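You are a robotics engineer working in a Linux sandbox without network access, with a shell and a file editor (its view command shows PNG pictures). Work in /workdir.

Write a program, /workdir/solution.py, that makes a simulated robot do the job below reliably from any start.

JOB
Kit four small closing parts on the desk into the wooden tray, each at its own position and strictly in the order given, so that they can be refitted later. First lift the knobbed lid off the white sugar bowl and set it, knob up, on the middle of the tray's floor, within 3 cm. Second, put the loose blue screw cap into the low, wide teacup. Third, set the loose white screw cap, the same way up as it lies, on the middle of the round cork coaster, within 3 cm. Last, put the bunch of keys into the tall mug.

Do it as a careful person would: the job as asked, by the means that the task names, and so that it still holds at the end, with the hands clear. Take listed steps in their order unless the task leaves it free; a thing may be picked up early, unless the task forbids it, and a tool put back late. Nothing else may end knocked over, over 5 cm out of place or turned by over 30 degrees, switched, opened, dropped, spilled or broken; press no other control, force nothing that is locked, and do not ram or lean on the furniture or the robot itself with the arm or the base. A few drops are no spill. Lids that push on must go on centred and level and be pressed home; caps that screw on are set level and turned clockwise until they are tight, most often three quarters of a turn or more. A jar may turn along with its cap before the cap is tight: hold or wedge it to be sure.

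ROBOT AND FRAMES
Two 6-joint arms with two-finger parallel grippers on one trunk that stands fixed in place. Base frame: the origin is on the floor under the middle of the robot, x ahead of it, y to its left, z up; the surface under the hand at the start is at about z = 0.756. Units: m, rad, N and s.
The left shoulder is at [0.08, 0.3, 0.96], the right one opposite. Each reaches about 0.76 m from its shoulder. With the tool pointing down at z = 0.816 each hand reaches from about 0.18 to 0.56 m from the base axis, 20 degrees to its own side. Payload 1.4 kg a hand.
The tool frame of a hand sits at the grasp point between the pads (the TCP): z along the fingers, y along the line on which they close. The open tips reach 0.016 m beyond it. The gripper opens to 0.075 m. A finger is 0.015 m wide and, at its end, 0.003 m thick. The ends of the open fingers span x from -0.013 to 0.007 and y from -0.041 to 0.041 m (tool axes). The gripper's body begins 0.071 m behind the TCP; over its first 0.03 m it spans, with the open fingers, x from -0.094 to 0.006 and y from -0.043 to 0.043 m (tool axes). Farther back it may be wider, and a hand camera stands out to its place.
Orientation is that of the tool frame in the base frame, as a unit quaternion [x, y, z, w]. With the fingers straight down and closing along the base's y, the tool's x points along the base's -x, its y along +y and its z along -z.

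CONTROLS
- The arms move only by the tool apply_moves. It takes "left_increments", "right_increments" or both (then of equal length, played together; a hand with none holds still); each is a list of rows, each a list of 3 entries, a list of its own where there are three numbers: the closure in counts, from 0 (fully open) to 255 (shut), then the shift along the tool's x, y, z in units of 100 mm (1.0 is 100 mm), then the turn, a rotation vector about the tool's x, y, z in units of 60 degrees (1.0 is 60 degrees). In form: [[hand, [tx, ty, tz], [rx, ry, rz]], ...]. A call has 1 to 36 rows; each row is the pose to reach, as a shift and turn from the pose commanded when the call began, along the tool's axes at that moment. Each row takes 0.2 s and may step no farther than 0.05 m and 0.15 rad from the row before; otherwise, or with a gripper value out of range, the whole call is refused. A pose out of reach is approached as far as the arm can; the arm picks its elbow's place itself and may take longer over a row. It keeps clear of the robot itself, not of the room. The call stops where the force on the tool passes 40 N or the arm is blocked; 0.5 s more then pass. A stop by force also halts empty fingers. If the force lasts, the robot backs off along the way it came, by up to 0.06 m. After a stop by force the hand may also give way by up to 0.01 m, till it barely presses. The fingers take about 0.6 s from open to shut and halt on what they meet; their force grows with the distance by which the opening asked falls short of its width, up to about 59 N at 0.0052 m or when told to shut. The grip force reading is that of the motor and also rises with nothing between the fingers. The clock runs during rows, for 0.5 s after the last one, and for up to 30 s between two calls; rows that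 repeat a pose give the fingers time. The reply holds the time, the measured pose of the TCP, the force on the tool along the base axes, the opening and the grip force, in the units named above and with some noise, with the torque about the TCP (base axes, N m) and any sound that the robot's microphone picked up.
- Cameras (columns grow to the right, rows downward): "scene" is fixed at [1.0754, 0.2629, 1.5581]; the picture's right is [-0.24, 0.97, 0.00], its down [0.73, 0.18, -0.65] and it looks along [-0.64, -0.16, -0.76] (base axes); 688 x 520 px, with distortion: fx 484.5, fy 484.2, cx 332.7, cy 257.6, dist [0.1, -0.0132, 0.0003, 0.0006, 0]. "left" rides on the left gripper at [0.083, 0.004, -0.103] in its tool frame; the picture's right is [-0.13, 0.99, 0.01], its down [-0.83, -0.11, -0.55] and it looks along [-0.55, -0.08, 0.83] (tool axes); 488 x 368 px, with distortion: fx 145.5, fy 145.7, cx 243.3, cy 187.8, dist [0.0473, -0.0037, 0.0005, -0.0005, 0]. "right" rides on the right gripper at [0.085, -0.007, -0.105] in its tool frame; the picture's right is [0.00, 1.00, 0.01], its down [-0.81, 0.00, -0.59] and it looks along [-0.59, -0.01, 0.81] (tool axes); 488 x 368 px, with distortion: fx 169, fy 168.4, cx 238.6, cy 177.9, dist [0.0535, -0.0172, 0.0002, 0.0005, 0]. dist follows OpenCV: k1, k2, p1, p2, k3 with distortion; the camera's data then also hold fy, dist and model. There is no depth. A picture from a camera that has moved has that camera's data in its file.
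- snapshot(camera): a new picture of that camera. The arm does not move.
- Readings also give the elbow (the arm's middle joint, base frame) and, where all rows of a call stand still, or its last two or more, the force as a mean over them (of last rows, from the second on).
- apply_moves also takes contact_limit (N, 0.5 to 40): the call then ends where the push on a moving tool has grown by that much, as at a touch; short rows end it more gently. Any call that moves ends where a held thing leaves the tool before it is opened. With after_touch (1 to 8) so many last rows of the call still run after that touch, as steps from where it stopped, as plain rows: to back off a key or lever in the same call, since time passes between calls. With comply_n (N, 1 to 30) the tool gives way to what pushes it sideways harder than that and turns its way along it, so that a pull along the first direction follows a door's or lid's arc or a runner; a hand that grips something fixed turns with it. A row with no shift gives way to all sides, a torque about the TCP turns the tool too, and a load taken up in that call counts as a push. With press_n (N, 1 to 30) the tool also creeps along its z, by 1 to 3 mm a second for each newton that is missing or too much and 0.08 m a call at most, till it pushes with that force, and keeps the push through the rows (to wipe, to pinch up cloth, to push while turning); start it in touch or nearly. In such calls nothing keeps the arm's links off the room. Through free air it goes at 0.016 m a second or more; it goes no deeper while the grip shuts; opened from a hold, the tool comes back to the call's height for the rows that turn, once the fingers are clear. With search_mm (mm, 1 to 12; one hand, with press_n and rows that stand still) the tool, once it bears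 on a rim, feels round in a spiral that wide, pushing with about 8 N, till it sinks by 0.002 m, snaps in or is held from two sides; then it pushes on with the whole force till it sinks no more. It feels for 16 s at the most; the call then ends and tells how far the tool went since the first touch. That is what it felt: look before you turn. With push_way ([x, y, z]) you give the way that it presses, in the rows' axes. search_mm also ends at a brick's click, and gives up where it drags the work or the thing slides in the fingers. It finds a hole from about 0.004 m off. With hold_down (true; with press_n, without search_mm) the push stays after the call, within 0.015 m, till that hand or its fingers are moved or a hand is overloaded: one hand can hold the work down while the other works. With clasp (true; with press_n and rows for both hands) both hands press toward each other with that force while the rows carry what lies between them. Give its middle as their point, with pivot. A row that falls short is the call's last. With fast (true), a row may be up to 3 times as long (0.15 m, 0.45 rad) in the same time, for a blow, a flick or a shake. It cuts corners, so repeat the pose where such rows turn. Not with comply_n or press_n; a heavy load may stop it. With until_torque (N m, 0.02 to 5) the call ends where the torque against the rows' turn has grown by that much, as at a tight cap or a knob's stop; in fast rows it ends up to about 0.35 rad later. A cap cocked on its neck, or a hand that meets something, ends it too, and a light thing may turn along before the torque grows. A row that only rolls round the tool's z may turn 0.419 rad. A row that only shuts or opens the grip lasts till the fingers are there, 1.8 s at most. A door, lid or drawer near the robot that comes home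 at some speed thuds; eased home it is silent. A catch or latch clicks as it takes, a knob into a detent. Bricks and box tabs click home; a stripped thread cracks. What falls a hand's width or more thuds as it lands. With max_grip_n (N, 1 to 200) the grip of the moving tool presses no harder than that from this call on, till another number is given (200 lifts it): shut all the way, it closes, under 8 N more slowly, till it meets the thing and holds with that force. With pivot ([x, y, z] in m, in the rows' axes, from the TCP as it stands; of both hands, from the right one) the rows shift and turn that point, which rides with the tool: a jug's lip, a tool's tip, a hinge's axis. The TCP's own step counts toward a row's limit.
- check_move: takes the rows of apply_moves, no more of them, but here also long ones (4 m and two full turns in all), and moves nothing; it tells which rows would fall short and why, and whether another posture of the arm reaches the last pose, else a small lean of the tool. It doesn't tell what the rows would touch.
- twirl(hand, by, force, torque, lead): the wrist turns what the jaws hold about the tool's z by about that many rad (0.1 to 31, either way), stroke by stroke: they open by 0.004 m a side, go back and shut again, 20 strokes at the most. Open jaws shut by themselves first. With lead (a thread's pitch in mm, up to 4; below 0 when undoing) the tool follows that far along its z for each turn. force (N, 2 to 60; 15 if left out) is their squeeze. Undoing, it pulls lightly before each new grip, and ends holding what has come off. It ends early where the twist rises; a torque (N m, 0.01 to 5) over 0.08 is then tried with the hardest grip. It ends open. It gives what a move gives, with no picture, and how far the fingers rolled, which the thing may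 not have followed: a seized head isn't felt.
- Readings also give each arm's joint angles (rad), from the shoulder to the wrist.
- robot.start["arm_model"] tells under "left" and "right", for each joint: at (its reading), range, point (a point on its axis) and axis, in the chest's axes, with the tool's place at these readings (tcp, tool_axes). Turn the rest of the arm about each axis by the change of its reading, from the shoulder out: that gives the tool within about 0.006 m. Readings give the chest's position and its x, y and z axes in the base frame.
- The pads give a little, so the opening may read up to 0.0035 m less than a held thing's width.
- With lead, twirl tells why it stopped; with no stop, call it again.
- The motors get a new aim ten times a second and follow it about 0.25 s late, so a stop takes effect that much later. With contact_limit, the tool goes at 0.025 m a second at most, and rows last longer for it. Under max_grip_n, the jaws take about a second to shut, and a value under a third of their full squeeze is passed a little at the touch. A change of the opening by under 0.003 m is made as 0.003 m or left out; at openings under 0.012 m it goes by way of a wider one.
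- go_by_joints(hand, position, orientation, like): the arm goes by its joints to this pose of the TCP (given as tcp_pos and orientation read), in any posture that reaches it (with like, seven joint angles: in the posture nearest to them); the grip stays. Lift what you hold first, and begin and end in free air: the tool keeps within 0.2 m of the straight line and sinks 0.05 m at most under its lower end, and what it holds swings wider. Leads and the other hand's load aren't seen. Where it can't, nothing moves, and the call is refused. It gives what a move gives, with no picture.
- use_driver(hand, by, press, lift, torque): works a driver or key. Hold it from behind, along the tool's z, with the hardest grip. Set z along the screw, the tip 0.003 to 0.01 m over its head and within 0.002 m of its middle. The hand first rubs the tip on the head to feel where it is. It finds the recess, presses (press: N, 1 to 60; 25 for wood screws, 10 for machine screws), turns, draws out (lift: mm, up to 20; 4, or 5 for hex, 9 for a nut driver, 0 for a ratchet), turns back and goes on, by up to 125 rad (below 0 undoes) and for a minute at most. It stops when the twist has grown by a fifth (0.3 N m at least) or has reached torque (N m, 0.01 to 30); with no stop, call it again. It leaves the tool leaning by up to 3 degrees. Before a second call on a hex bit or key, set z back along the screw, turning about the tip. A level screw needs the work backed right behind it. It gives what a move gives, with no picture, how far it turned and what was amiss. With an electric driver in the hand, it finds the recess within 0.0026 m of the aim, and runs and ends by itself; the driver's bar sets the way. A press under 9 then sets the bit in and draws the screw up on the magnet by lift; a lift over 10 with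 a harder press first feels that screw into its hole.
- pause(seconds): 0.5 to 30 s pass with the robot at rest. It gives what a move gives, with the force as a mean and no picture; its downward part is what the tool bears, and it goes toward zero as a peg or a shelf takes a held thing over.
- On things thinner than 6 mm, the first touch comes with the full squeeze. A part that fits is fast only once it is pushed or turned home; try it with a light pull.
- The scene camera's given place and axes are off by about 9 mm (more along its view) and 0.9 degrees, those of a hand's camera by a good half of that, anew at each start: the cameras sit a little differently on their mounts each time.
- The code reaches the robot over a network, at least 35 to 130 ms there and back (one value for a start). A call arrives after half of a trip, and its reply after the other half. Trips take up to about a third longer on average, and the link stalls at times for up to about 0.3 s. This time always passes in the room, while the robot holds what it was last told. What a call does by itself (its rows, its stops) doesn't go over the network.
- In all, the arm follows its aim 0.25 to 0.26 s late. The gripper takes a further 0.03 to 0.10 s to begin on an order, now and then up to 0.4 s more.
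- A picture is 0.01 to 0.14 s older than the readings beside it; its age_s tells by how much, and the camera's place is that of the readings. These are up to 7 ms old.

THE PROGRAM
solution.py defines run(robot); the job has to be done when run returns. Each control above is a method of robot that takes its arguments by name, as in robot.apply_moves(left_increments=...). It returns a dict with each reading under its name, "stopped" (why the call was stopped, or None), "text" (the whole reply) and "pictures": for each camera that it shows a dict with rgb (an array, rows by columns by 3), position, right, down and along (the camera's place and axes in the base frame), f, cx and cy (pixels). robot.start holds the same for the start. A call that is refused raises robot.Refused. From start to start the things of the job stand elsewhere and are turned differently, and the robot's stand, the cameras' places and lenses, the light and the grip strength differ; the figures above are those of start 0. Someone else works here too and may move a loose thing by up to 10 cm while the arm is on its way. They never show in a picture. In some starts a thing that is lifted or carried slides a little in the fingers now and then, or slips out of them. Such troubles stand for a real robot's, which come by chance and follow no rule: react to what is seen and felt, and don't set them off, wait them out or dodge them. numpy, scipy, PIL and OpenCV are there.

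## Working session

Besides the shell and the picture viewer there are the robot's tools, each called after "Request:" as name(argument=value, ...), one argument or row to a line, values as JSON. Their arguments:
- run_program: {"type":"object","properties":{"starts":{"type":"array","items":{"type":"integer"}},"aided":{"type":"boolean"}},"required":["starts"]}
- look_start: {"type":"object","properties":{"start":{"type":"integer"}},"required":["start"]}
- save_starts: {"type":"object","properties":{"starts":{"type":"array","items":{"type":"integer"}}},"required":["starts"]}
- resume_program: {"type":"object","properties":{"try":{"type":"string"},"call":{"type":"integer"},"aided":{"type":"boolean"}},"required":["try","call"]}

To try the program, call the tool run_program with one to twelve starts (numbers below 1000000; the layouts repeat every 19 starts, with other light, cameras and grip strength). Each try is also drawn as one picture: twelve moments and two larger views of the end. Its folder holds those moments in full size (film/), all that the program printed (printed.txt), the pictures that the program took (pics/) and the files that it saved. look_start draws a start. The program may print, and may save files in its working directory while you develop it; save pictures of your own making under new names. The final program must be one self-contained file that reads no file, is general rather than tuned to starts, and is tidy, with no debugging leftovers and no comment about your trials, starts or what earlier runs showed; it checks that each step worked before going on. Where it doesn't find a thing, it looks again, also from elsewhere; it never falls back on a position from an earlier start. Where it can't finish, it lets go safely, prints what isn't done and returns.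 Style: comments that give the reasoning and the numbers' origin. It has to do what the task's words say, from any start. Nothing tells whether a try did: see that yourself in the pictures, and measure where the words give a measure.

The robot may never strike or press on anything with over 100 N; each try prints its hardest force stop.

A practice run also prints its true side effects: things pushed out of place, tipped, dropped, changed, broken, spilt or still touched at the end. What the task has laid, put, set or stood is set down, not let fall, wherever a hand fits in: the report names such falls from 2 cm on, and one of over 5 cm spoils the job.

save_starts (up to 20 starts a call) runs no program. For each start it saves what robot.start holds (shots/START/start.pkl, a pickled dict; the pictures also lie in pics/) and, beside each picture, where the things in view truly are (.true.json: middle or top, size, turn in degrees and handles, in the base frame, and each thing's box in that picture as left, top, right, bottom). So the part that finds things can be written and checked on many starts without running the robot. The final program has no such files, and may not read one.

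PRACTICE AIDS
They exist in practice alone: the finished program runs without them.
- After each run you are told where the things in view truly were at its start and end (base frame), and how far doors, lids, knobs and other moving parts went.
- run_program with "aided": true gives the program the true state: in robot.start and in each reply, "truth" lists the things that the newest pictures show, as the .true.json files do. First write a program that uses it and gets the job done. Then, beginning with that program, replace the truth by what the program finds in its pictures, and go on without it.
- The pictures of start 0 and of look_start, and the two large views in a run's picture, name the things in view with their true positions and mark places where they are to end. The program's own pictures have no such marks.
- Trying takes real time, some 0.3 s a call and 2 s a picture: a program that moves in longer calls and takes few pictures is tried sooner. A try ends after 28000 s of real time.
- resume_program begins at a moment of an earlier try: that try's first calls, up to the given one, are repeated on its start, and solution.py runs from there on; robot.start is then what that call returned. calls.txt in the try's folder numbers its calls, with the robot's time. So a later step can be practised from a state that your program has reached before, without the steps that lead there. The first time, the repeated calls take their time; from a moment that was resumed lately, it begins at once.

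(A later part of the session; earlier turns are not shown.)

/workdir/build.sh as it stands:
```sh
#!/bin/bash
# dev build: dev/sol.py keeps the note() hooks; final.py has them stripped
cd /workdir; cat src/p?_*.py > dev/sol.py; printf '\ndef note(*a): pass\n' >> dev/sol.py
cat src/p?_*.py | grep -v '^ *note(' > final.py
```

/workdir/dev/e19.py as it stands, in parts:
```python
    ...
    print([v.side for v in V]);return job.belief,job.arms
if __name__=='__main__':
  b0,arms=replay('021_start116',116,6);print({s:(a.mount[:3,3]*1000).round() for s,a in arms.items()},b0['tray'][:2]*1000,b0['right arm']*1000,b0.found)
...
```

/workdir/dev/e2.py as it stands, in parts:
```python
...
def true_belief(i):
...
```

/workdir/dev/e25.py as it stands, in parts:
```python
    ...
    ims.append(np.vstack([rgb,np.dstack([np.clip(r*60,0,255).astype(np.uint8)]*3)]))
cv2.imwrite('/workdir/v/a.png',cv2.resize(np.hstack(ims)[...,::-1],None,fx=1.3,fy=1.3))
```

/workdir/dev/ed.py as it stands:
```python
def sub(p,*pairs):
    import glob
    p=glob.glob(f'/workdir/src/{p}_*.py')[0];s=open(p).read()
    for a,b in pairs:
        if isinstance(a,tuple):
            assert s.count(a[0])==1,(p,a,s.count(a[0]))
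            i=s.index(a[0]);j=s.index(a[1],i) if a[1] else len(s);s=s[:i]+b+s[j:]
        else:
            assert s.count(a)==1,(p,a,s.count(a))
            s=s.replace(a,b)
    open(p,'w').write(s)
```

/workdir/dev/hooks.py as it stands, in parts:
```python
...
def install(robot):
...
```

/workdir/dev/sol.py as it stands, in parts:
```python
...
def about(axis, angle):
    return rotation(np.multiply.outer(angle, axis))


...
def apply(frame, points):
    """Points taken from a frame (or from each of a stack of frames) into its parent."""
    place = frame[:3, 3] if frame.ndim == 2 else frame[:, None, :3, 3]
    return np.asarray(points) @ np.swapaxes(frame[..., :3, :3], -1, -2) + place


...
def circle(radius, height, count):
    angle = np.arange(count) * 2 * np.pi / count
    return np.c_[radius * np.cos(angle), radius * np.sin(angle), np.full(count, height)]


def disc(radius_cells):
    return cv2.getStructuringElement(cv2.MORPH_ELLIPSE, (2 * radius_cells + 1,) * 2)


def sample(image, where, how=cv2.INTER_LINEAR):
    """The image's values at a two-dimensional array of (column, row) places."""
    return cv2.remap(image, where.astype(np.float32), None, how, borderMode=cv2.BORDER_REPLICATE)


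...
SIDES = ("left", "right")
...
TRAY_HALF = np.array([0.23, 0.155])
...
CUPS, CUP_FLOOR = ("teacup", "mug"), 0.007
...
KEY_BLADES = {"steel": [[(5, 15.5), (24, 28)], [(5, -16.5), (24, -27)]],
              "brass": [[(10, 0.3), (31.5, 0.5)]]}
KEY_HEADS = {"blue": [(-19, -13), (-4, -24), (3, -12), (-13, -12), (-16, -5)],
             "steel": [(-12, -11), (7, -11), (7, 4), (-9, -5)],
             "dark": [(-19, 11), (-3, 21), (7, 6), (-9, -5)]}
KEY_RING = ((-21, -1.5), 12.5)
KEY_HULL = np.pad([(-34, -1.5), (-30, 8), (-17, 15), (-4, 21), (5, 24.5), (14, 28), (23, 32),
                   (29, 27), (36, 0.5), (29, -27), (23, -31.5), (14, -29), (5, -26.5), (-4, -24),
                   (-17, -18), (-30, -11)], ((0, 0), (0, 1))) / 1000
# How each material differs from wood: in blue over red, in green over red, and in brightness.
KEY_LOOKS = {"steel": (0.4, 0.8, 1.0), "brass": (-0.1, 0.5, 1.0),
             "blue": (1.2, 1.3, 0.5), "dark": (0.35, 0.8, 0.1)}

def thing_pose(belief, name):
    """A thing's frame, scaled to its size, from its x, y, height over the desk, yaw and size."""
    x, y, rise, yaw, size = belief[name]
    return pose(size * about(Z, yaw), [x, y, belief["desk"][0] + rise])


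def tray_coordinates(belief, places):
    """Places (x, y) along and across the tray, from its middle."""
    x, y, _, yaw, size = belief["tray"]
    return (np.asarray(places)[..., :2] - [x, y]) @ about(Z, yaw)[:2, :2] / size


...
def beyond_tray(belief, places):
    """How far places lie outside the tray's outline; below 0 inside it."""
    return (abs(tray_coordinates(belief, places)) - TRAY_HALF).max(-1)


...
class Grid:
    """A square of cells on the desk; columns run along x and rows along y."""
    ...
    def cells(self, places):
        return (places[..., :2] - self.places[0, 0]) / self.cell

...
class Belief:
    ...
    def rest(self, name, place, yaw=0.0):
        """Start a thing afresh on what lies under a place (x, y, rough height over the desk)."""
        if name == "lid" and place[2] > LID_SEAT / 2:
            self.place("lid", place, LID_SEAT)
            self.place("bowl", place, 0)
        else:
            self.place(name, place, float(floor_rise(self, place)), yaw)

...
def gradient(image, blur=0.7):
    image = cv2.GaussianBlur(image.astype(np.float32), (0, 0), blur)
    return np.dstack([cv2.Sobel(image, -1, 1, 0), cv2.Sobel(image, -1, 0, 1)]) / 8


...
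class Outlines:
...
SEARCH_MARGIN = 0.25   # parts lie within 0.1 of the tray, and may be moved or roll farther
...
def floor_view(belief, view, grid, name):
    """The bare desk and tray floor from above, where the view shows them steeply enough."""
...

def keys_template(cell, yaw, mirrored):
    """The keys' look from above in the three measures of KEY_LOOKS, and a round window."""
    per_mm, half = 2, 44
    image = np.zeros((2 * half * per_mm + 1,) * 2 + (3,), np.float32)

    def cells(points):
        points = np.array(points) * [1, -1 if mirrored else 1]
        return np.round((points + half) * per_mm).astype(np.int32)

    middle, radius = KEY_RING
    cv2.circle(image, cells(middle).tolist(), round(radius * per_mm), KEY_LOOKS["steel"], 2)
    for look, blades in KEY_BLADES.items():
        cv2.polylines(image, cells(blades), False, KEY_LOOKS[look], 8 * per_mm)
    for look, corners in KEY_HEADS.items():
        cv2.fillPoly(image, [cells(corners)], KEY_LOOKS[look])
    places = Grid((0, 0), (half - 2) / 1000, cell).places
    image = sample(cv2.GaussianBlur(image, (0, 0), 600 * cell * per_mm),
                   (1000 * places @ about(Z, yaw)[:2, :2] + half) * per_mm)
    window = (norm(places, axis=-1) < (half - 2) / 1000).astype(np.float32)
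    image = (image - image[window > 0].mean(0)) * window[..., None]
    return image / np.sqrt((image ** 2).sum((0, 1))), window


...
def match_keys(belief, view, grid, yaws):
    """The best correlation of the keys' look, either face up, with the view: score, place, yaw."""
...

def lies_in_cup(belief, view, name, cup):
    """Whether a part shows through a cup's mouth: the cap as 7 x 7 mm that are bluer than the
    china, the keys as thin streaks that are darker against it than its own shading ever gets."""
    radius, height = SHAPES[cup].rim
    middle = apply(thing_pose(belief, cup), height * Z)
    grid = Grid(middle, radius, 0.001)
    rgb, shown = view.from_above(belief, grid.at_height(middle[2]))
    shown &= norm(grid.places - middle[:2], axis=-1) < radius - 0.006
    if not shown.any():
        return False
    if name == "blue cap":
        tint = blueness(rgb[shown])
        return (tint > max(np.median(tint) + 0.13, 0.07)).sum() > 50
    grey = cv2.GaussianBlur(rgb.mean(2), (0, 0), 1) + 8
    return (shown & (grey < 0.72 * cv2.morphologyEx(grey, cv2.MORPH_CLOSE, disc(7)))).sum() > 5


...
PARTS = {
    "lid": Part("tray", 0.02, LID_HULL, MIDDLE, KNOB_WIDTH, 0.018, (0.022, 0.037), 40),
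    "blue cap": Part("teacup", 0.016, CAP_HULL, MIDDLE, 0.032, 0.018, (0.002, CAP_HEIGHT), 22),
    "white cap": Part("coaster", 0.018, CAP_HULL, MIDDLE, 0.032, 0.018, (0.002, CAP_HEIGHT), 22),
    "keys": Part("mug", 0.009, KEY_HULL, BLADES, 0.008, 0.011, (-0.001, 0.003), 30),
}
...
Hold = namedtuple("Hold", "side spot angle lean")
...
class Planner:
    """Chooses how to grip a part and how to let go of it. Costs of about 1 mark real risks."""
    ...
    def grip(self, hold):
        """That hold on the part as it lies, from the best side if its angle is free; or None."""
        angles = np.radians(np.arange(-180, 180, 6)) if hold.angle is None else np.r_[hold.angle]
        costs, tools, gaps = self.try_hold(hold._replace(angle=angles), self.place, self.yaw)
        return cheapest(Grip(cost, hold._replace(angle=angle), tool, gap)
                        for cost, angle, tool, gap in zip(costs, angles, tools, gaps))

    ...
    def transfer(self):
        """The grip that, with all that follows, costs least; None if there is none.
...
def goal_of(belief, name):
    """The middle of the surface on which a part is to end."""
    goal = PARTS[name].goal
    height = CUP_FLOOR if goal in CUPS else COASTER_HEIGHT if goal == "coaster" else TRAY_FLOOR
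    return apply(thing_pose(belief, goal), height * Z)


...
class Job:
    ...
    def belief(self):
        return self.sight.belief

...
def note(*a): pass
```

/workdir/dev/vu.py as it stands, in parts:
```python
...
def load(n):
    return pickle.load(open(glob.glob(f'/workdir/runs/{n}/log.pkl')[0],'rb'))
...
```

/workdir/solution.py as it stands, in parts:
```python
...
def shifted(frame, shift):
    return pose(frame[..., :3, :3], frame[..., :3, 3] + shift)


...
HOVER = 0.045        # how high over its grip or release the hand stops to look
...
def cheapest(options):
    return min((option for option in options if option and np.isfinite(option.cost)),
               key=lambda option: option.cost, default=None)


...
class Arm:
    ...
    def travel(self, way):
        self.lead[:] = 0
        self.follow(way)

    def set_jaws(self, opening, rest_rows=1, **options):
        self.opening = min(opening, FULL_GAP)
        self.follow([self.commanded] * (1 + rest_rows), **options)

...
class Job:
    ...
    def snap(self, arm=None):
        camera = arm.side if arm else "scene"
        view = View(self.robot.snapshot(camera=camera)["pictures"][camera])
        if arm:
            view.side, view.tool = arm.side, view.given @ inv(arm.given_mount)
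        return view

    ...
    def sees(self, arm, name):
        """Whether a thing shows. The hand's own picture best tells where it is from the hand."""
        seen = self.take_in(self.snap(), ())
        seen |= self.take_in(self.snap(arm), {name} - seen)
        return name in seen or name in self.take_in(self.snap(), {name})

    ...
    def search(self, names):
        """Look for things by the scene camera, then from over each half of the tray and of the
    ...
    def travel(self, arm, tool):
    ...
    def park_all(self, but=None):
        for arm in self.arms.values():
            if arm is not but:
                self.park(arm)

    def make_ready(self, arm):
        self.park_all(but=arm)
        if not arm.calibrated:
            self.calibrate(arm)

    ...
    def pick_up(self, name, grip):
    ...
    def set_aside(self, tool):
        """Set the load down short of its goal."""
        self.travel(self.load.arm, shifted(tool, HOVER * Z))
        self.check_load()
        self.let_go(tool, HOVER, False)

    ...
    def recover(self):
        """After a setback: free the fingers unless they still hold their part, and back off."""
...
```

```bash
cd /workdir/dev; cat e10.py; ls /tmp/kv | wc -l; ls; python3 -c "
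import json
for t in json.load(open('/workdir/shots/139/pics/000_scene.true.json'))['things']:
    if 'keys' in t['name']: print(t)"
```

```text
import sys
from e2 import *
rng=np.random.default_rng(int(sys.argv[1]))
for trial in range(int(sys.argv[2])):
    i=int(rng.integers(19));b,arms=true_belief(i)
    for n in list(PARTS)[:3]:
        g=goal_of(b,n)
        if PARTS[n].goal in CUPS: b.found.discard(n)
        else: b.place(n,g,g[2]-b['desk'][0])
    k0=b['keys'].copy()
    while True:
        a=rng.uniform(0,7);p=k0[:2]+rng.uniform(.04,.1)*np.r_[np.cos(a),np.sin(a)];b.place('keys',p,0,k0[3]+rng.uniform(-.5,.5))
        H=apply(thing_pose(b,'keys'),KEY_HULL);dt=beyond_tray(b,H).min();db=norm(H[:,:2]-b['bowl'][:2],axis=1).min()-.045
        if dt>.003 and db>.003 and beyond_tray(b,p)<.105: break
    try: s=describe(b,'keys',arms)
    except TypeError: s='NONE'
    print(i,(tray_coordinates(b,p)*100).round(),'yaw',round(np.degrees(b['keys'][3]-b['tray'][3]))%360,'tray',round(dt*1000),'bowl',round(db*1000),s,flush=True)
1193
S.json
__pycache__
base0.py
bel.pkl
collect1.py
collect2.py
crop.py
e1.py
e10.py
e11.py
e12.py
e13.py
e14.py
e15.py
e16.py
e17.py
e18.py
e19.py
e2.py
e20.py
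e21.py
e22.py
e23.py
e24.py
e25.py
e26.py
e27.py
e3.py
e4.py
e5.py
e6.py
e7.py
e8.py
e9.py
ed.py
exp1.py
exp2.py
fing.py
hooks.py
k1.py
lg.sh
mount.pkl
o1
o2
reg.pkl
score.py
shape.py
show1.py
sol.py
sv.py
t1.py
t10.py
t2.py
t3.py
t4.py
t5.py
t6.py
t7.py
t8.py
t9.py
truecam.py
unused.py
vu.py
z1.py
z2.py
z3.py
z4.py
z5.py
z6.py
z7.py
z8.py
{'name': 'bunch of keys', 'centre': [0.48, -0.158, 0.767], 'size': [0.07, 0.064, 0.007], 'yaw': 171.0, 'tilt': 0, 'foot_top_z': [0.764, 0.771], 'box': [289, 363, 332, 399]}
```

```bash
cd /workdir/dev; cat > k2.py <<'E'
# patches: positives at the true place, negatives at the best ungated matches elsewhere
import glob,sys,pickle,sol
from sol import *
cv2.setNumThreads(1)
sol.small_blue_patches=lambda rgb,cell:np.ones(rgb.shape[:2],np.uint8)
fv=sol.floor_view;out=[]
for n,f in enumerate(sorted(glob.glob('/tmp/kv/*.pkl'))[int(sys.argv[1])::2]):
    b,v,K=pickle.load(open(f,'rb'));name=f[8:-4]
    def patch(p):
        g=Grid(p,.07,.001);rgb,shown=fv(b,v,g,'keys');return rgb,shown,beyond_tray(b,g.places)<0
    P=patch(K)
    if P[1][45:96,45:96].mean()>.8: out.append((name,1,K[3],P))
    if n%3==0 or '-' not in name:
        skip=[(K[:2],.075)]
        def masked(b,v,g,nm):
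            rgb,shown=fv(b,v,g,nm)
            for p,r in skip: shown&=norm(g.places-p,axis=-1)>r
            return rgb,shown
        sol.floor_view=masked
        s,p,yaw=match_keys(b,v,Grid(b['tray'],.48,.003),np.radians(np.arange(0,360,15)))
        if s>.35: out.append((name,0,yaw,patch(p)))
pickle.dump(out,open(f'/tmp/kp{sys.argv[1]}.pkl','wb'));print(sum(o[1] for o in out),len(out))
E
time (python3 k2.py 0 & python3 k2.py 1; wait)
```

```text
293 539
284 534
real	4m16.606s
user	8m13.104s
sys	0m7.689s
```

```bash
cd /workdir/dev; cat > k3.py <<'E'
import glob,sys,pickle,sol,functools
from sol import *
D=pickle.load(open('/tmp/kp0.pkl','rb'))+pickle.load(open('/tmp/kp1.pkl','rb'));D.sort(key=lambda d:d[:2])
sol.keys_template=functools.cache(sol.keys_template)
G=Grid((0,0),.07,.001)
def score(d,span=8):
    name,pos,yaw,(rgb,shown,tray)=d
    sol.floor_view=lambda *a:(rgb,shown.copy());sol.beyond_tray=lambda *a:np.where(tray,-1,1)
    return sol.match_keys(None,None,G,np.radians(round(np.degrees(yaw)/4)*4+np.arange(-span,span+1,4)))
def montage(items,cols=14,f='/workdir/v/a.png',s=100):
    T=[]
    for k,txt in items:
        rgb,shown,_=D[k][3];im=cv2.resize((rgb*np.where(shown,1,.4)[...,None]).astype(np.uint8)[20:121,20:121,::-1],(s,s));cv2.putText(im,txt,(1,10),0,.36,(0,255,0),1);T.append(im)
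    T+=[0*T[0]]*(-len(T)%cols);cv2.imwrite(f,np.vstack([np.hstack(T[i:i+cols]) for i in range(0,len(T),cols)]))
if __name__=='__main__':
    gated=[score(d)[0] for d in D]
    sol.small_blue_patches=lambda rgb,cell:np.ones(rgb.shape[:2],np.uint8)
    free=[score(d) for d in D];pickle.dump((gated,free),open('/tmp/ks.pkl','wb'))
    P=sorted((k for k,d in enumerate(D) if d[1] and free[k][0]>.25),key=lambda k:gated[k] if gated[k]>0.2 else free[k][0]-1);N=sorted((k for k,d in enumerate(D) if not d[1]),key=lambda k:-free[k][0])
    montage([(k,f'{k} {gated[k]*100:.0f} {free[k][0]*100:.0f}') for k in P[:56]+N[:56]])
E
time python3 k3.py
```

```text
real	2m16.370s
user	2m6.788s
sys	0m9.204s
```

View /workdir/v/a.png

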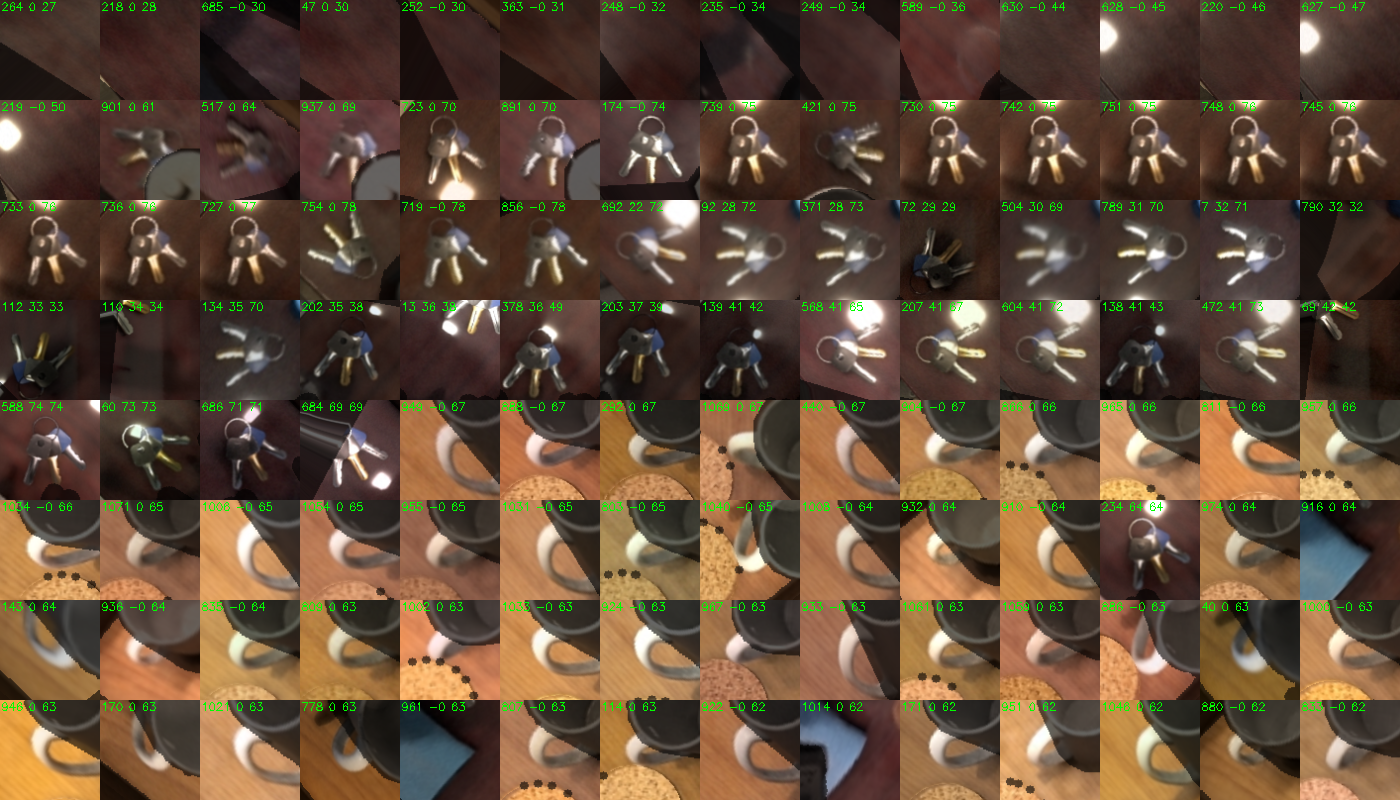

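```bash
cd /workdir/dev; cat > k4.py <<'E'
from k3 import *
gated,free=pickle.load(open('/tmp/ks.pkl','rb'))
# mean aligned look of sharp hand views, at 6 px per mm
acc=[];P=Grid((0,0),.044,.001/6).places
for d,(s,p,yaw) in zip(D,free):
    if d[1] and s>.72 and d[0][-1]!='s':
        im=d[3][0].astype(np.float32);acc.append((cv2.Laplacian(np.log(im[40:100,40:100]+12),-1).std(),sample(im,G.cells(P@about(Z,yaw)[:2,:2].T+p),cv2.INTER_CUBIC)))
acc.sort(key=lambda a:-a[0]);A=np.array([a[1] for a in acc[:60]]);m=np.median(A,0);print(len(acc))
def draw(m):
    im=np.clip(m*1.6,0,255).astype(np.uint8).copy()
    for k in range(-40,41,10):
        for j in range(-40,41,10): cv2.circle(im,((k+44)*6,(j+44)*6),1+(k==j==0),(0,255,0),-1)
    return im
T=keys_template(.001,0,False)[0];T=cv2.resize(cv2.copyMakeBorder(T,2,2,2,2,0),m.shape[:2]);T=(T-T.min())/np.ptp(T)*150
cv2.imwrite('/workdir/v/a.png',np.hstack([draw(m),draw(A[3]),draw(T)])[...,::-1])
E
python3 k4.py
```

```text
203
```

View /workdir/v/a.png

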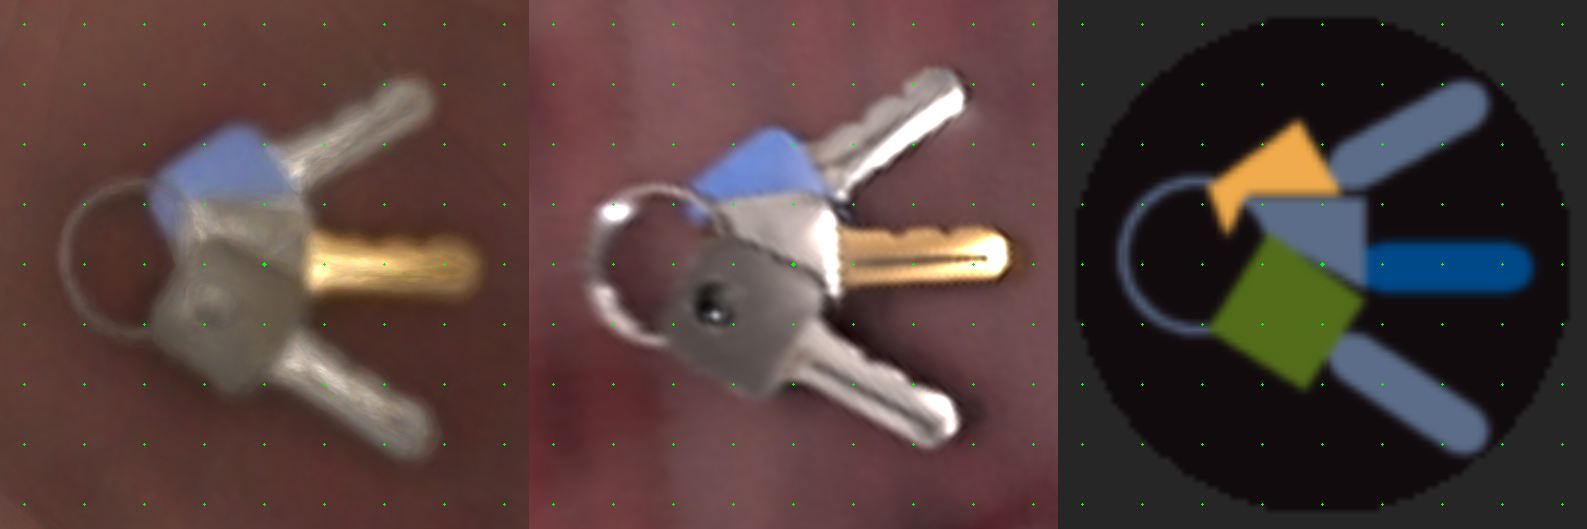

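```bash
cd /workdir/dev; cat > k5.py <<'E'
from k3 import *
cv2.setNumThreads(1)
gated,free=pickle.load(open('/tmp/ks.pkl','rb'))
TRUE={72,112,202,378,203,139,138,234};SKIP={110,13,69}
lab=[None if k in SKIP else k in TRUE or bool(d[1] and free[k][0]>.55) for k,d in enumerate(D)]
def drawing(cell,yaw,mirrored):
    per_mm, half = 2, 44
    image = np.zeros((2 * half * per_mm + 1,) * 2 + (3,), np.float32)
    def cells(points):
        return np.round((np.array(points) * [1, -1 if mirrored else 1] + half) * per_mm).astype(np.int32)
    middle, radius = KEY_RING
    cv2.circle(image, cells(middle).tolist(), round(radius * per_mm), KEY_LOOKS["steel"], 2)
    for look, blades in KEY_BLADES.items(): cv2.polylines(image, cells(blades), False, KEY_LOOKS[look], 8 * per_mm)
    for look, corners in KEY_HEADS.items(): cv2.fillPoly(image, [cells(corners)], KEY_LOOKS[look])
    places = Grid((0, 0), (half - 2) / 1000, cell).places
    return sample(cv2.GaussianBlur(image, (0, 0), 600 * cell * per_mm),(1000 * places @ about(Z, yaw)[:2, :2] + half) * per_mm)
def field(looks,blur,eps,wb):
    g=gradient(looks*[1,1,wb],blur);gx,gy=g[...,:3],g[...,3:]
    return np.dstack([(gx*gx-gy*gy).sum(2),2*(gx*gy).sum(2)])/((g*g).sum(2)+eps**2)[...,None]
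@functools.cache
def templ(yaw,m,blur,te):
    T=field(drawing(.001,np.radians(yaw),m),blur,te,1);return T
def sc(d,blur,eps,wb,te,floor):
    name,pos,yaw,(rgb,shown,tray)=d
    r,g,b=np.moveaxis(np.log(rgb+np.float32(floor)),-1,0)
    F=field(np.dstack([b-r,g-r,g]),blur,eps,wb)*shown[...,None]
    E=cv2.filter2D((F**2).sum(2),-1,disc(42).astype(np.float32))
    best=[]
    for y in round(np.degrees(yaw)/5)*5+np.arange(-5,6,5):
      for m in((False,) if pos else (False,True)):
        T=templ(y%360,m,blur,te);c=sum(cv2.filter2D(F[...,k],-1,T[...,k]) for k in(0,1))
        best.append([c.max()/norm(T,axis=2).sum(),(c/np.sqrt(E+100)).max()/norm(T)])
    return np.max(best,0)
if __name__=='__main__':
  for par in eval(sys.argv[1]):
    S=np.array([sc(d,*par) for d in D]);P=np.array([l is True for l in lab]);N=np.array([l is False for l in lab])
    print(par,*[f'P{np.quantile(S[P,j],[0,.01,.05,.5]).round(2)} N{np.quantile(S[N,j],[.5,.95,.99,1]).round(2)}' for j in(0,1)],flush=True)
  if len(sys.argv)>2:
    j=int(sys.argv[2]);o=np.argsort(S[:,j]);montage([(k,f'{k} {S[k,j]*100:.0f} {free[k][0]*100:.0f}') for k in list(o[P[o]][:28])+list(o[N[o]][::-1][:28])])
E
time (python3 k5.py '[(1.5,.02,.5,.08,12),(1,.02,.3,.08,12)]' & python3 k5.py '[(1,.04,.5,.08,12),(1,.02,.5,.08,12)]' 1; wait)
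```

```text
(1.5, 0.02, 0.5, 0.08, 12) P[0.12 0.15 0.37 0.54] N[0.16 0.31 0.56 0.61] P[0.13 0.22 0.39 0.55] N[0.22 0.32 0.53 0.63]
(1, 0.04, 0.5, 0.08, 12) P[0.09 0.15 0.27 0.44] N[0.12 0.25 0.5  0.56] P[0.1  0.18 0.35 0.51] N[0.19 0.29 0.53 0.6 ]
(1, 0.02, 0.3, 0.08, 12) P[0.1  0.17 0.33 0.5 ] N[0.14 0.28 0.56 0.61] P[0.11 0.17 0.33 0.49] N[0.19 0.29 0.51 0.58]
(1, 0.02, 0.5, 0.08, 12) P[0.1  0.16 0.34 0.53] N[0.15 0.29 0.58 0.62] P[0.12 0.19 0.34 0.49] N[0.19 0.29 0.49 0.56]
real	0m39.336s
user	1m14.266s
sys	0m3.007s
```

View /workdir/v/a.png

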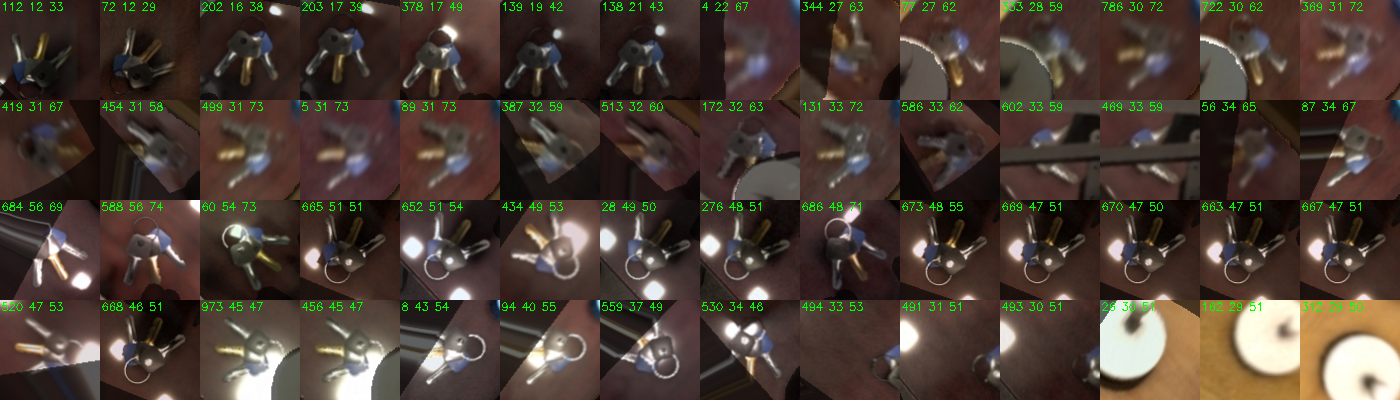

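```bash
cd /workdir/dev; cat > k6.py <<'E'
from k5 import *
for k in (684,588,60,665,652,434,28,276,686,673,669,670,663,667,520,668,973,456,8,94,559,530): lab[k]=True
for k in (112,72,202,203,378,139,138,494,491,493): lab[k]=None
def feats(looks,blur,eps,blur2,eps2):
    g=gradient(looks*[1,1,.5],blur);gx,gy=g[...,:3],g[...,3:]
    A=np.dstack([(gx*gx-gy*gy).sum(2),2*(gx*gy).sum(2)])/((g*g).sum(2)+eps**2)[...,None]
    g=gradient(looks[...,:2],blur2)
    return A,g/np.sqrt((g*g).sum(2,keepdims=True)+eps2**2)
M={0:np.eye(3),1:np.array([[1,-1,0],[0,1,0],[0,0,1]])}
LOOKS={"steel": (0.45, 0.4, 0.6), "brass": (-0.1, 0.25, 0.7),"blue": (1.0, 0.65, 0.5), "dark": (0.4, 0.4, 0.1)}
@functools.cache
def templ(yaw,m,blur,blur2,te,mix):
    KEY_LOOKS.update(LOOKS)
    return feats(drawing(.001,np.radians(yaw),m)@M[mix].T,blur,te,blur2,te)
def sc(d,blur,eps,blur2,eps2,te,mix):
    name,pos,yaw,(rgb,shown,tray)=d
    r,g,b=np.moveaxis(np.log(rgb+np.float32(12)),-1,0)
    Fs=[F*shown[...,None] for F in feats(np.dstack([b-r,g-r,g])@M[mix].T,blur,eps,blur2,eps2)]
    Es=[np.sqrt(cv2.filter2D((F**2).sum(2),-1,disc(42).astype(np.float32))+100) for F in Fs];best=[]
    for y in round(np.degrees(yaw)/5)*5+np.arange(-5,6,5):
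      for m in((False,) if pos else (False,True)):
        a,c=(sum(cv2.filter2D(F[...,k],-1,T[...,k]) for k in range(F.shape[2]))/E/norm(T) for F,E,T in zip(Fs,Es,templ(y%360,m,blur,blur2,te,mix)))
        best.append([a.max(),c.max(),((a+c)/2).max()])
    return np.max(best,0)
if __name__=='__main__':
  for par in eval(sys.argv[1]):
    S=np.array([sc(d,*par) for d in D]);P=np.array([l is True for l in lab]);N=np.array([l is False for l in lab])
    print(par,*[f'P{(np.quantile(S[P,j],[0,.01,.05,.5])*100).astype(int)} N{(np.quantile(S[N,j],[.5,.95,.99,1])*100).astype(int)}' for j in range(3)],flush=True)
  if len(sys.argv)>2:
    j=int(sys.argv[2]);o=np.argsort(S[:,j]);montage([(k,f'{k} {S[k,j]*100:.0f} {free[k][0]*100:.0f}') for k in list(o[P[o]][:28])+list(o[N[o]][::-1][:14])])
E
time (python3 k6.py '[(1.5,.02,1.5,.03,.04,0),(1.5,.02,1.5,.06,.04,1),(2,.02,2,.03,.04,1)]' & python3 k6.py '[(1.5,.02,1.5,.03,.025,1),(1.5,.03,1.5,.03,.03,1),(1.5,.02,1.5,.03,.04,1)]' 2; wait)
```

```text
(1.5, 0.02, 1.5, 0.03, 0.025, 1) P[29 36 42 56] N[21 27 31 34] P[37 45 50 62] N[22 30 33 41] P[35 40 47 59] N[17 24 30 36]
(1.5, 0.02, 1.5, 0.03, 0.04, 0) P[28 34 40 54] N[21 28 30 31] P[38 46 51 62] N[27 36 38 44] P[36 40 46 58] N[20 27 31 37]
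(1.5, 0.03, 1.5, 0.03, 0.03, 1) P[29 36 42 57] N[21 27 30 33] P[38 44 49 62] N[22 29 33 41] P[35 40 46 59] N[17 23 30 35]
(1.5, 0.02, 1.5, 0.06, 0.04, 1) P[29 35 41 55] N[21 27 30 33] P[38 43 48 60] N[21 29 33 39] P[34 39 45 57] N[17 23 30 34]
(1.5, 0.02, 1.5, 0.03, 0.04, 1) P[29 35 41 55] N[21 27 30 33] P[38 44 49 61] N[22 29 33 41] P[35 40 46 58] N[17 23 30 35]
(2, 0.02, 2, 0.03, 0.04, 1) P[33 38 45 60] N[23 30 34 35] P[42 49 55 67] N[26 33 38 44] P[40 43 50 63] N[19 26 34 38]
real	2m31.084s
user	4m49.014s
sys	0m4.099s
```

View /workdir/v/a.png

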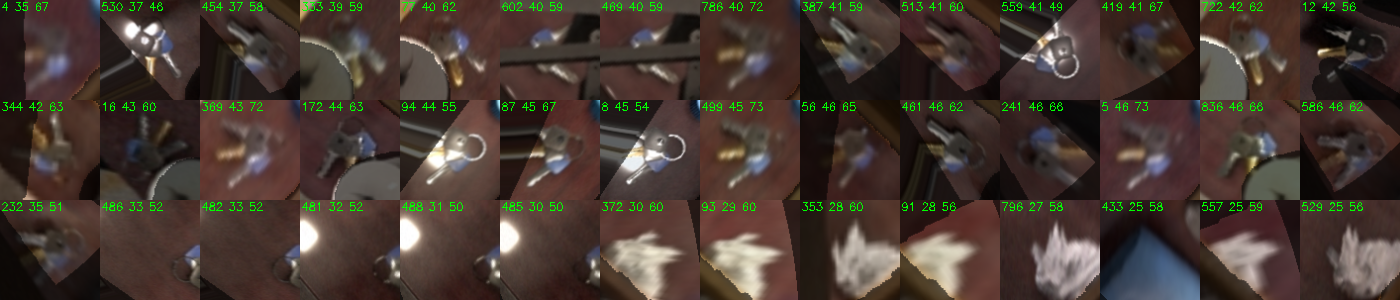

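```bash
cd /workdir/dev; python3 - <<'E'
from ed import sub
sub('p2',(("# How each material differs from wood","\n\ndef thing_pose"),'''# How each material differs from wood, as logarithms of blue over green, of green over red, and
# of the root of its brightness.
KEY_LOOKS = {"steel": (0.05, 0.4, 0.3), "brass": (-0.35, 0.25, 0.35),
             "blue": (0.35, 0.65, 0.25), "dark": (0.0, 0.4, 0.05)}
'''))
sub('p4',(("def keys_template","def lies_in_cup"),'''def edge_fields(looks, faint):
    """Two accounts of the edges in an image of KEY_LOOKS' measures: how they run (as doubled
    angles, since metal may be lighter or darker than wood), and how the hue changes across them.

    All edges that aren't faint count alike, so that a lamp's glare can't outweigh the rest.
    """
    slopes, hues = gradient(looks, 1.7), gradient(looks[..., :2], 1.7)
    gx, gy = np.split(slopes, 2, axis=2)
    runs = np.dstack([(gx * gx - gy * gy).sum(2), (2 * gx * gy).sum(2)])
    return (runs / ((slopes ** 2).sum(2, keepdims=True) + faint ** 2),
            hues / np.sqrt((hues ** 2).sum(2, keepdims=True) + faint ** 2))


def draw_keys(places, yaw, mirrored):
    """The keys' looks from above, at a grid of places round their middle."""
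    per_mm, half = 2, 44
    image = np.zeros((2 * half * per_mm + 1,) * 2 + (3,), np.float32)

    def cells(points):
        points = np.array(points) * [1, -1 if mirrored else 1]
        return np.round((points + half) * per_mm).astype(np.int32)

    middle, radius = KEY_RING
    cv2.circle(image, cells(middle).tolist(), round(radius * per_mm), KEY_LOOKS["steel"], 2)
    for look, blades in KEY_BLADES.items():
        cv2.polylines(image, cells(blades), False, KEY_LOOKS[look], 8 * per_mm)
    for look, corners in KEY_HEADS.items():
        cv2.fillPoly(image, [cells(corners)], KEY_LOOKS[look])
    return sample(cv2.GaussianBlur(image, (0, 0), 0.7 * per_mm),
                  (1000 * places @ about(Z, yaw)[:2, :2] + half) * per_mm)


def match_keys(belief, view, grid, yaws):
    """The best correlation of the keys' edges, either face up, with the view: score, place, yaw."""
    rgb, shown = floor_view(belief, view, grid, "keys")
    red, green, blue = np.moveaxis(np.log(rgb + 12.0), -1, 0)   # the 12 calms dark pixels' grain
    looks = np.dstack([blue - green, green - red, green / 2])
    fields = [field * shown[..., None] for field in edge_fields(looks, 0.025)]
    places = Grid((0, 0), 0.042, grid.cell).places
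    window = (norm(places, axis=-1) < 0.042).astype(np.float32)
    # The small constant keeps a blank patch of wood from correlating by its grain alone.
    scales = [np.sqrt(cv2.filter2D((field ** 2).sum(2) + 0.02, -1, window)) for field in fields]
    best = (-1,)
    for yaw, mirrored in itertools.product(yaws, (False, True)):
        templates = edge_fields(draw_keys(places, yaw, mirrored), 0.035)
        score = sum(cv2.filter2D(field[..., k], -1, template[..., k] / norm(template)) / scale
                    for field, scale, template in zip(fields, scales, templates)
                    for k in range(field.shape[2])) / 2
        cell = np.unravel_index(score.argmax(), score.shape)
        if score[cell] > best[0]:
            best = score[cell], grid.places[cell], yaw
    return best


def find_keys(belief, view):
    """The keys' place and yaw, or None."""
    # The keys score about 0.6, and 0.4 if blurred or half hidden; crumpled paper reaches 0.35.
    grids = [(Grid(belief["tray"], TRAY_HALF[0] + SEARCH_MARGIN, 0.002), 0.43)]
    if "keys" in belief.found:
        grids.insert(0, (Grid(belief["keys"], 0.08, 0.002), 0.4))
    for grid, least in grids:
        _, place, yaw = match_keys(belief, view, grid, np.radians(np.arange(0, 360, 12)))
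        score, *found = match_keys(belief, view, Grid(place, 0.07, 0.001),
                                   yaw + np.radians(np.arange(-12, 13, 2)))
        note("keys", score, found)
        if score > least:
            return found
    return None


'''))
E
../build.sh; cat > k7.py <<'E'
# whole-area search on the view set: score and whether at the true place
import glob,sys,pickle,sol,time
from sol import *
cv2.setNumThreads(1);out=[];t=time.time()
for n,f in enumerate(sorted(glob.glob('/tmp/kv/*.pkl'))[int(sys.argv[1])::2]):
    name=f[8:-4]
    if n%6 and '-' in name: continue
    b,v,K=pickle.load(open(f,'rb'));N=[];sol.note=lambda *a:N.append(a);find_keys(b,v);_,s,(p,yaw)=N[-1]
    vis=floor_view(b,v,Grid(K,.07,.001),'keys')[1][45:96,45:96].mean();g=Grid(p,.07,.001)
    out.append((name,s,norm(p-K[:2]),(*floor_view(b,v,g,'keys'),0),(yaw-K[3]+np.pi)%(2*np.pi)-np.pi,vis))
pickle.dump(out,open(f'/tmp/kr{sys.argv[1]}.pkl','wb'));print(len(out),(time.time()-t)/len(out))
E
cat > k8.py <<'E'
import k3
from k3 import *
R=pickle.load(open('/tmp/kr0.pkl','rb'))+pickle.load(open('/tmp/kr1.pkl','rb'));k3.D=R
hit=[r for r in R if r[2]<.015];print(len(hit),np.quantile([r[1] for r in hit],[0,.05,.5]).round(2),'err',np.quantile([r[2]*1000 for r in hit],[.5,.95,1]).round(1),'yaw',np.quantile([abs(np.degrees(r[4])) for r in hit if r[1]>.4],[.5,.95,1]).round(1))
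print('missed',[(r[0],round(float(r[1]),2)) for r in R if r[5]>.8 and (r[2]>.015 or r[1]<.43)])
montage([(k,f'{R[k][0][:7]} {R[k][1]*100:.0f}') for k in sorted(range(len(R)),key=lambda k:-R[k][1]) if R[k][2]>.015][:28])
E
python3 k7.py 0 & python3 k7.py 1; wait; python3 k8.py
```

```text
Still running in the background as job /tmp/bash_jobs.1000/6fbcee88ae20 (pid 9787).
```

```bash
cd /tmp/bash_jobs.1000/6fbcee88ae20; cat stdout; tail -8 stderr
```

```text
172 4.473264279753663
173 4.454957909666734
Traceback (most recent call last):
  File "/workdir/dev/k8.py", line 1, in <module>
    import k3
  File "/workdir/dev/k3.py", line 4, in <module>
    sol.keys_template=functools.cache(sol.keys_template)
                                      ^^^^^^^^^^^^^^^^^
AttributeError: module 'sol' has no attribute 'keys_template'
```

```bash
cd /workdir/dev; sed -i '/keys_template=functools/d' k3.py; python3 k8.py
```

```text
249 [0.22 0.37 0.62] err [ 1.2  3.2 12.3] yaw [ 1.  3. 79.]
missed [('017-108_184_l', 0.66), ('021-120_186_r', 0.68), ('029-88_390_l', 0.59), ('029-918_016_l', 0.28), ('030-127_186_r', 0.67), ('030-88_260_l', 0.21), ('016-55_189_l', 0.24), ('016-59_183_l', 0.57), ('017-107_207_l', 0.15), ('017-109_218_r', 0.23), ('030-123_012_l', 0.28), ('030-88_004_s', 0.42)]
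```

View /workdir/v/a.png

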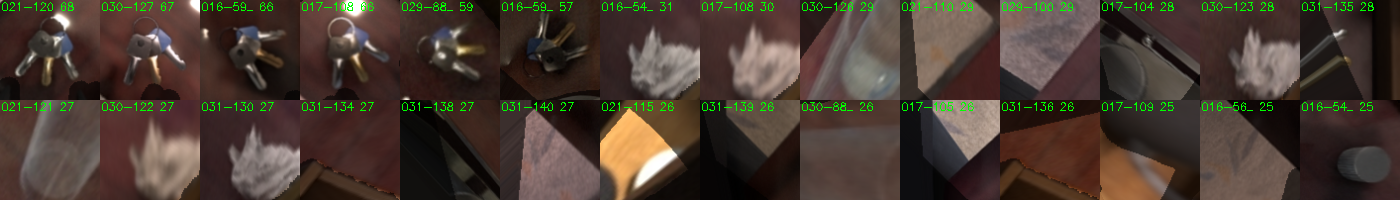

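```bash
cd /workdir/dev; python3 - <<'E'
from ed import sub
sub('p4',(("    # The keys score about 0.6, and","        _, place, yaw = match_keys"),'''    grids = [Grid(belief["keys"], 0.08, 0.002)] if "keys" in belief.found else []
    for grid in grids + [Grid(belief["tray"], TRAY_HALF[0] + SEARCH_MARGIN, 0.002)]:
'''),("        if score > least:\n            return found","        if score > 0.4:   # the keys score about 0.6, and crumpled paper up to 0.3\n            return found"))
E
../build.sh; cat > k9.py <<'E'
# keys pushed close to the bowl or the tray: cheapest grip for each pinch
import sys
from e2 import *
cv2.setNumThreads(1)
def world(i):
    b,arms=true_belief(i)
    for n in list(PARTS)[:3]:
        g=goal_of(b,n)
        if PARTS[n].goal in CUPS: b.found.discard(n)
        else: b.place(n,g,g[2]-b['desk'][0])
    return b,arms
def cases(seed,count):
    rng=np.random.default_rng(seed)
    if seed==0: b,arms=world(6);b.place('keys',(.433,-.087),0,np.radians(166));yield 6,b,arms,0,0
    for trial in range(count):
        i=int(rng.integers(19));b,arms=world(i);k0=b['keys'].copy()
        while True:
            a=rng.uniform(0,6.283);p=k0[:2]+rng.uniform(.04,.1)*np.r_[np.cos(a),np.sin(a)];b.place('keys',p,0,k0[3]+rng.uniform(-.3,.3))
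            H=apply(thing_pose(b,'keys'),KEY_HULL);dt=beyond_tray(b,H).min();db=norm(H[:,:2]-b['bowl'][:2],axis=1).min()-.045
            if dt>.002 and db>-.005 and beyond_tray(b,p)<.105: break
        if min(dt,db)<.015: yield i,b,arms,dt,db
if __name__=='__main__':
  n=0
  for i,b,arms,dt,db in cases(int(sys.argv[1]),int(sys.argv[2])):
    P=Planner(b,'keys',arms);n+=1
    c=[min((g.cost for s in SIDES for l in np.radians(np.arange(0,61,5)) if (g:=P.grip(Hold(s,sp,an,l)))),default=np.inf) for sp,an in P.part.pinches]
    if min(c)>2.5: t=P.transfer();print(i,(tray_coordinates(b,b['keys'])*100).round(),'yaw',round(np.degrees(b['keys'][3]-b['tray'][3]))%360,'tray',round(dt*1000),'bowl',round(db*1000),np.round(c,1),t and round(t.cost,1),flush=True)
  print('tight',n)
E
python3 k9.py 0 100 & python3 k9.py 1 100; wait
```

```text
6 [ -2. -22.] yaw 215 tray 0 bowl 0 [inf inf inf inf] None
14 [ -2. -23.] yaw 125 tray 39 bowl 4 [4.2 inf inf inf] 9.7
3 [ -2. -24.] yaw 106 tray 55 bowl -4 [inf inf inf inf] None
3 [ -2. -25.] yaw 135 tray 60 bowl 4 [inf inf inf inf] None
17 [ -1. -20.] yaw 52 tray 8 bowl 33 [inf 3.3 inf inf] 5.5
14 [ -2. -22.] yaw 124 tray 30 bowl 2 [inf inf inf inf] None
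tight 36
14 [ -2. -22.] yaw 140 tray 26 bowl 4 [inf 3.9 inf inf] 7.0
17 [ -0. -20.] yaw 49 tray 10 bowl 38 [inf 2.6 inf inf] 4.7
17 [  2. -20.] yaw 45 tray 8 bowl 57 [inf 3.9 inf inf] 6.9
5 [ -1. -23.] yaw 144 tray 35 bowl 1 [inf inf inf inf] None
tight 29
```

```bash
cd /workdir; cat > dev/x1.py <<'E'
from hooks import *
import hooks
def run(robot):
    install(robot);job=Job(robot);job.park_all();job.search({'keys','mug'});ims=[]
    for spot,width in (((-.026,-.0015),.026),((-.022,-.0015),.026),((-.003,-.0015),.044)):
        PARTS['keys']=PARTS['keys']._replace(width=width,spare=.012)
        def plan(yaw=0):
            P=Planner(job.belief,'keys',job.arms);P.yaw+=yaw
            return cheapest(P.grip(Hold(s,spot,a,l)) for s in SIDES for a in(0,np.pi) for l in np.radians([0,5,10,15]))
        g=plan();arm=job.arms[g.hold.side];job.make_ready(arm);arm.opening=.07;job.travel(arm,shifted(g.tool,HOVER*Z));job.sees(arm,'keys')
        P=Planner(job.belief,'keys',job.arms);g=P.grip(g.hold);k0=job.belief['keys'].copy();ims.append(job.snap(arm).rgb)
        try:
            job.pick_up('keys',g);print(spot,'lean',round(np.degrees(g.hold.lean)),'gap',job.load.gap,arm.gap);ims.append(job.snap(arm).rgb)
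            job.set_aside(g.tool)
        except Setback as e: print(spot,e,arm.gap);job.recover();ims.append(job.snap(arm).rgb)
        arm.set_jaws(.07);job.sees(arm,'keys');print('moved',((job.belief['keys']-k0)*[1000,1000,0,57,0]).round())
        cv2.imwrite('ring.png',np.hstack([i[:240,140:340,::-1] for i in ims]))
E
printf "import sys\nsys.path.insert(0,'/workdir/dev')\nfrom x1 import run\n" > solution.py
```

```text
(no output)
```

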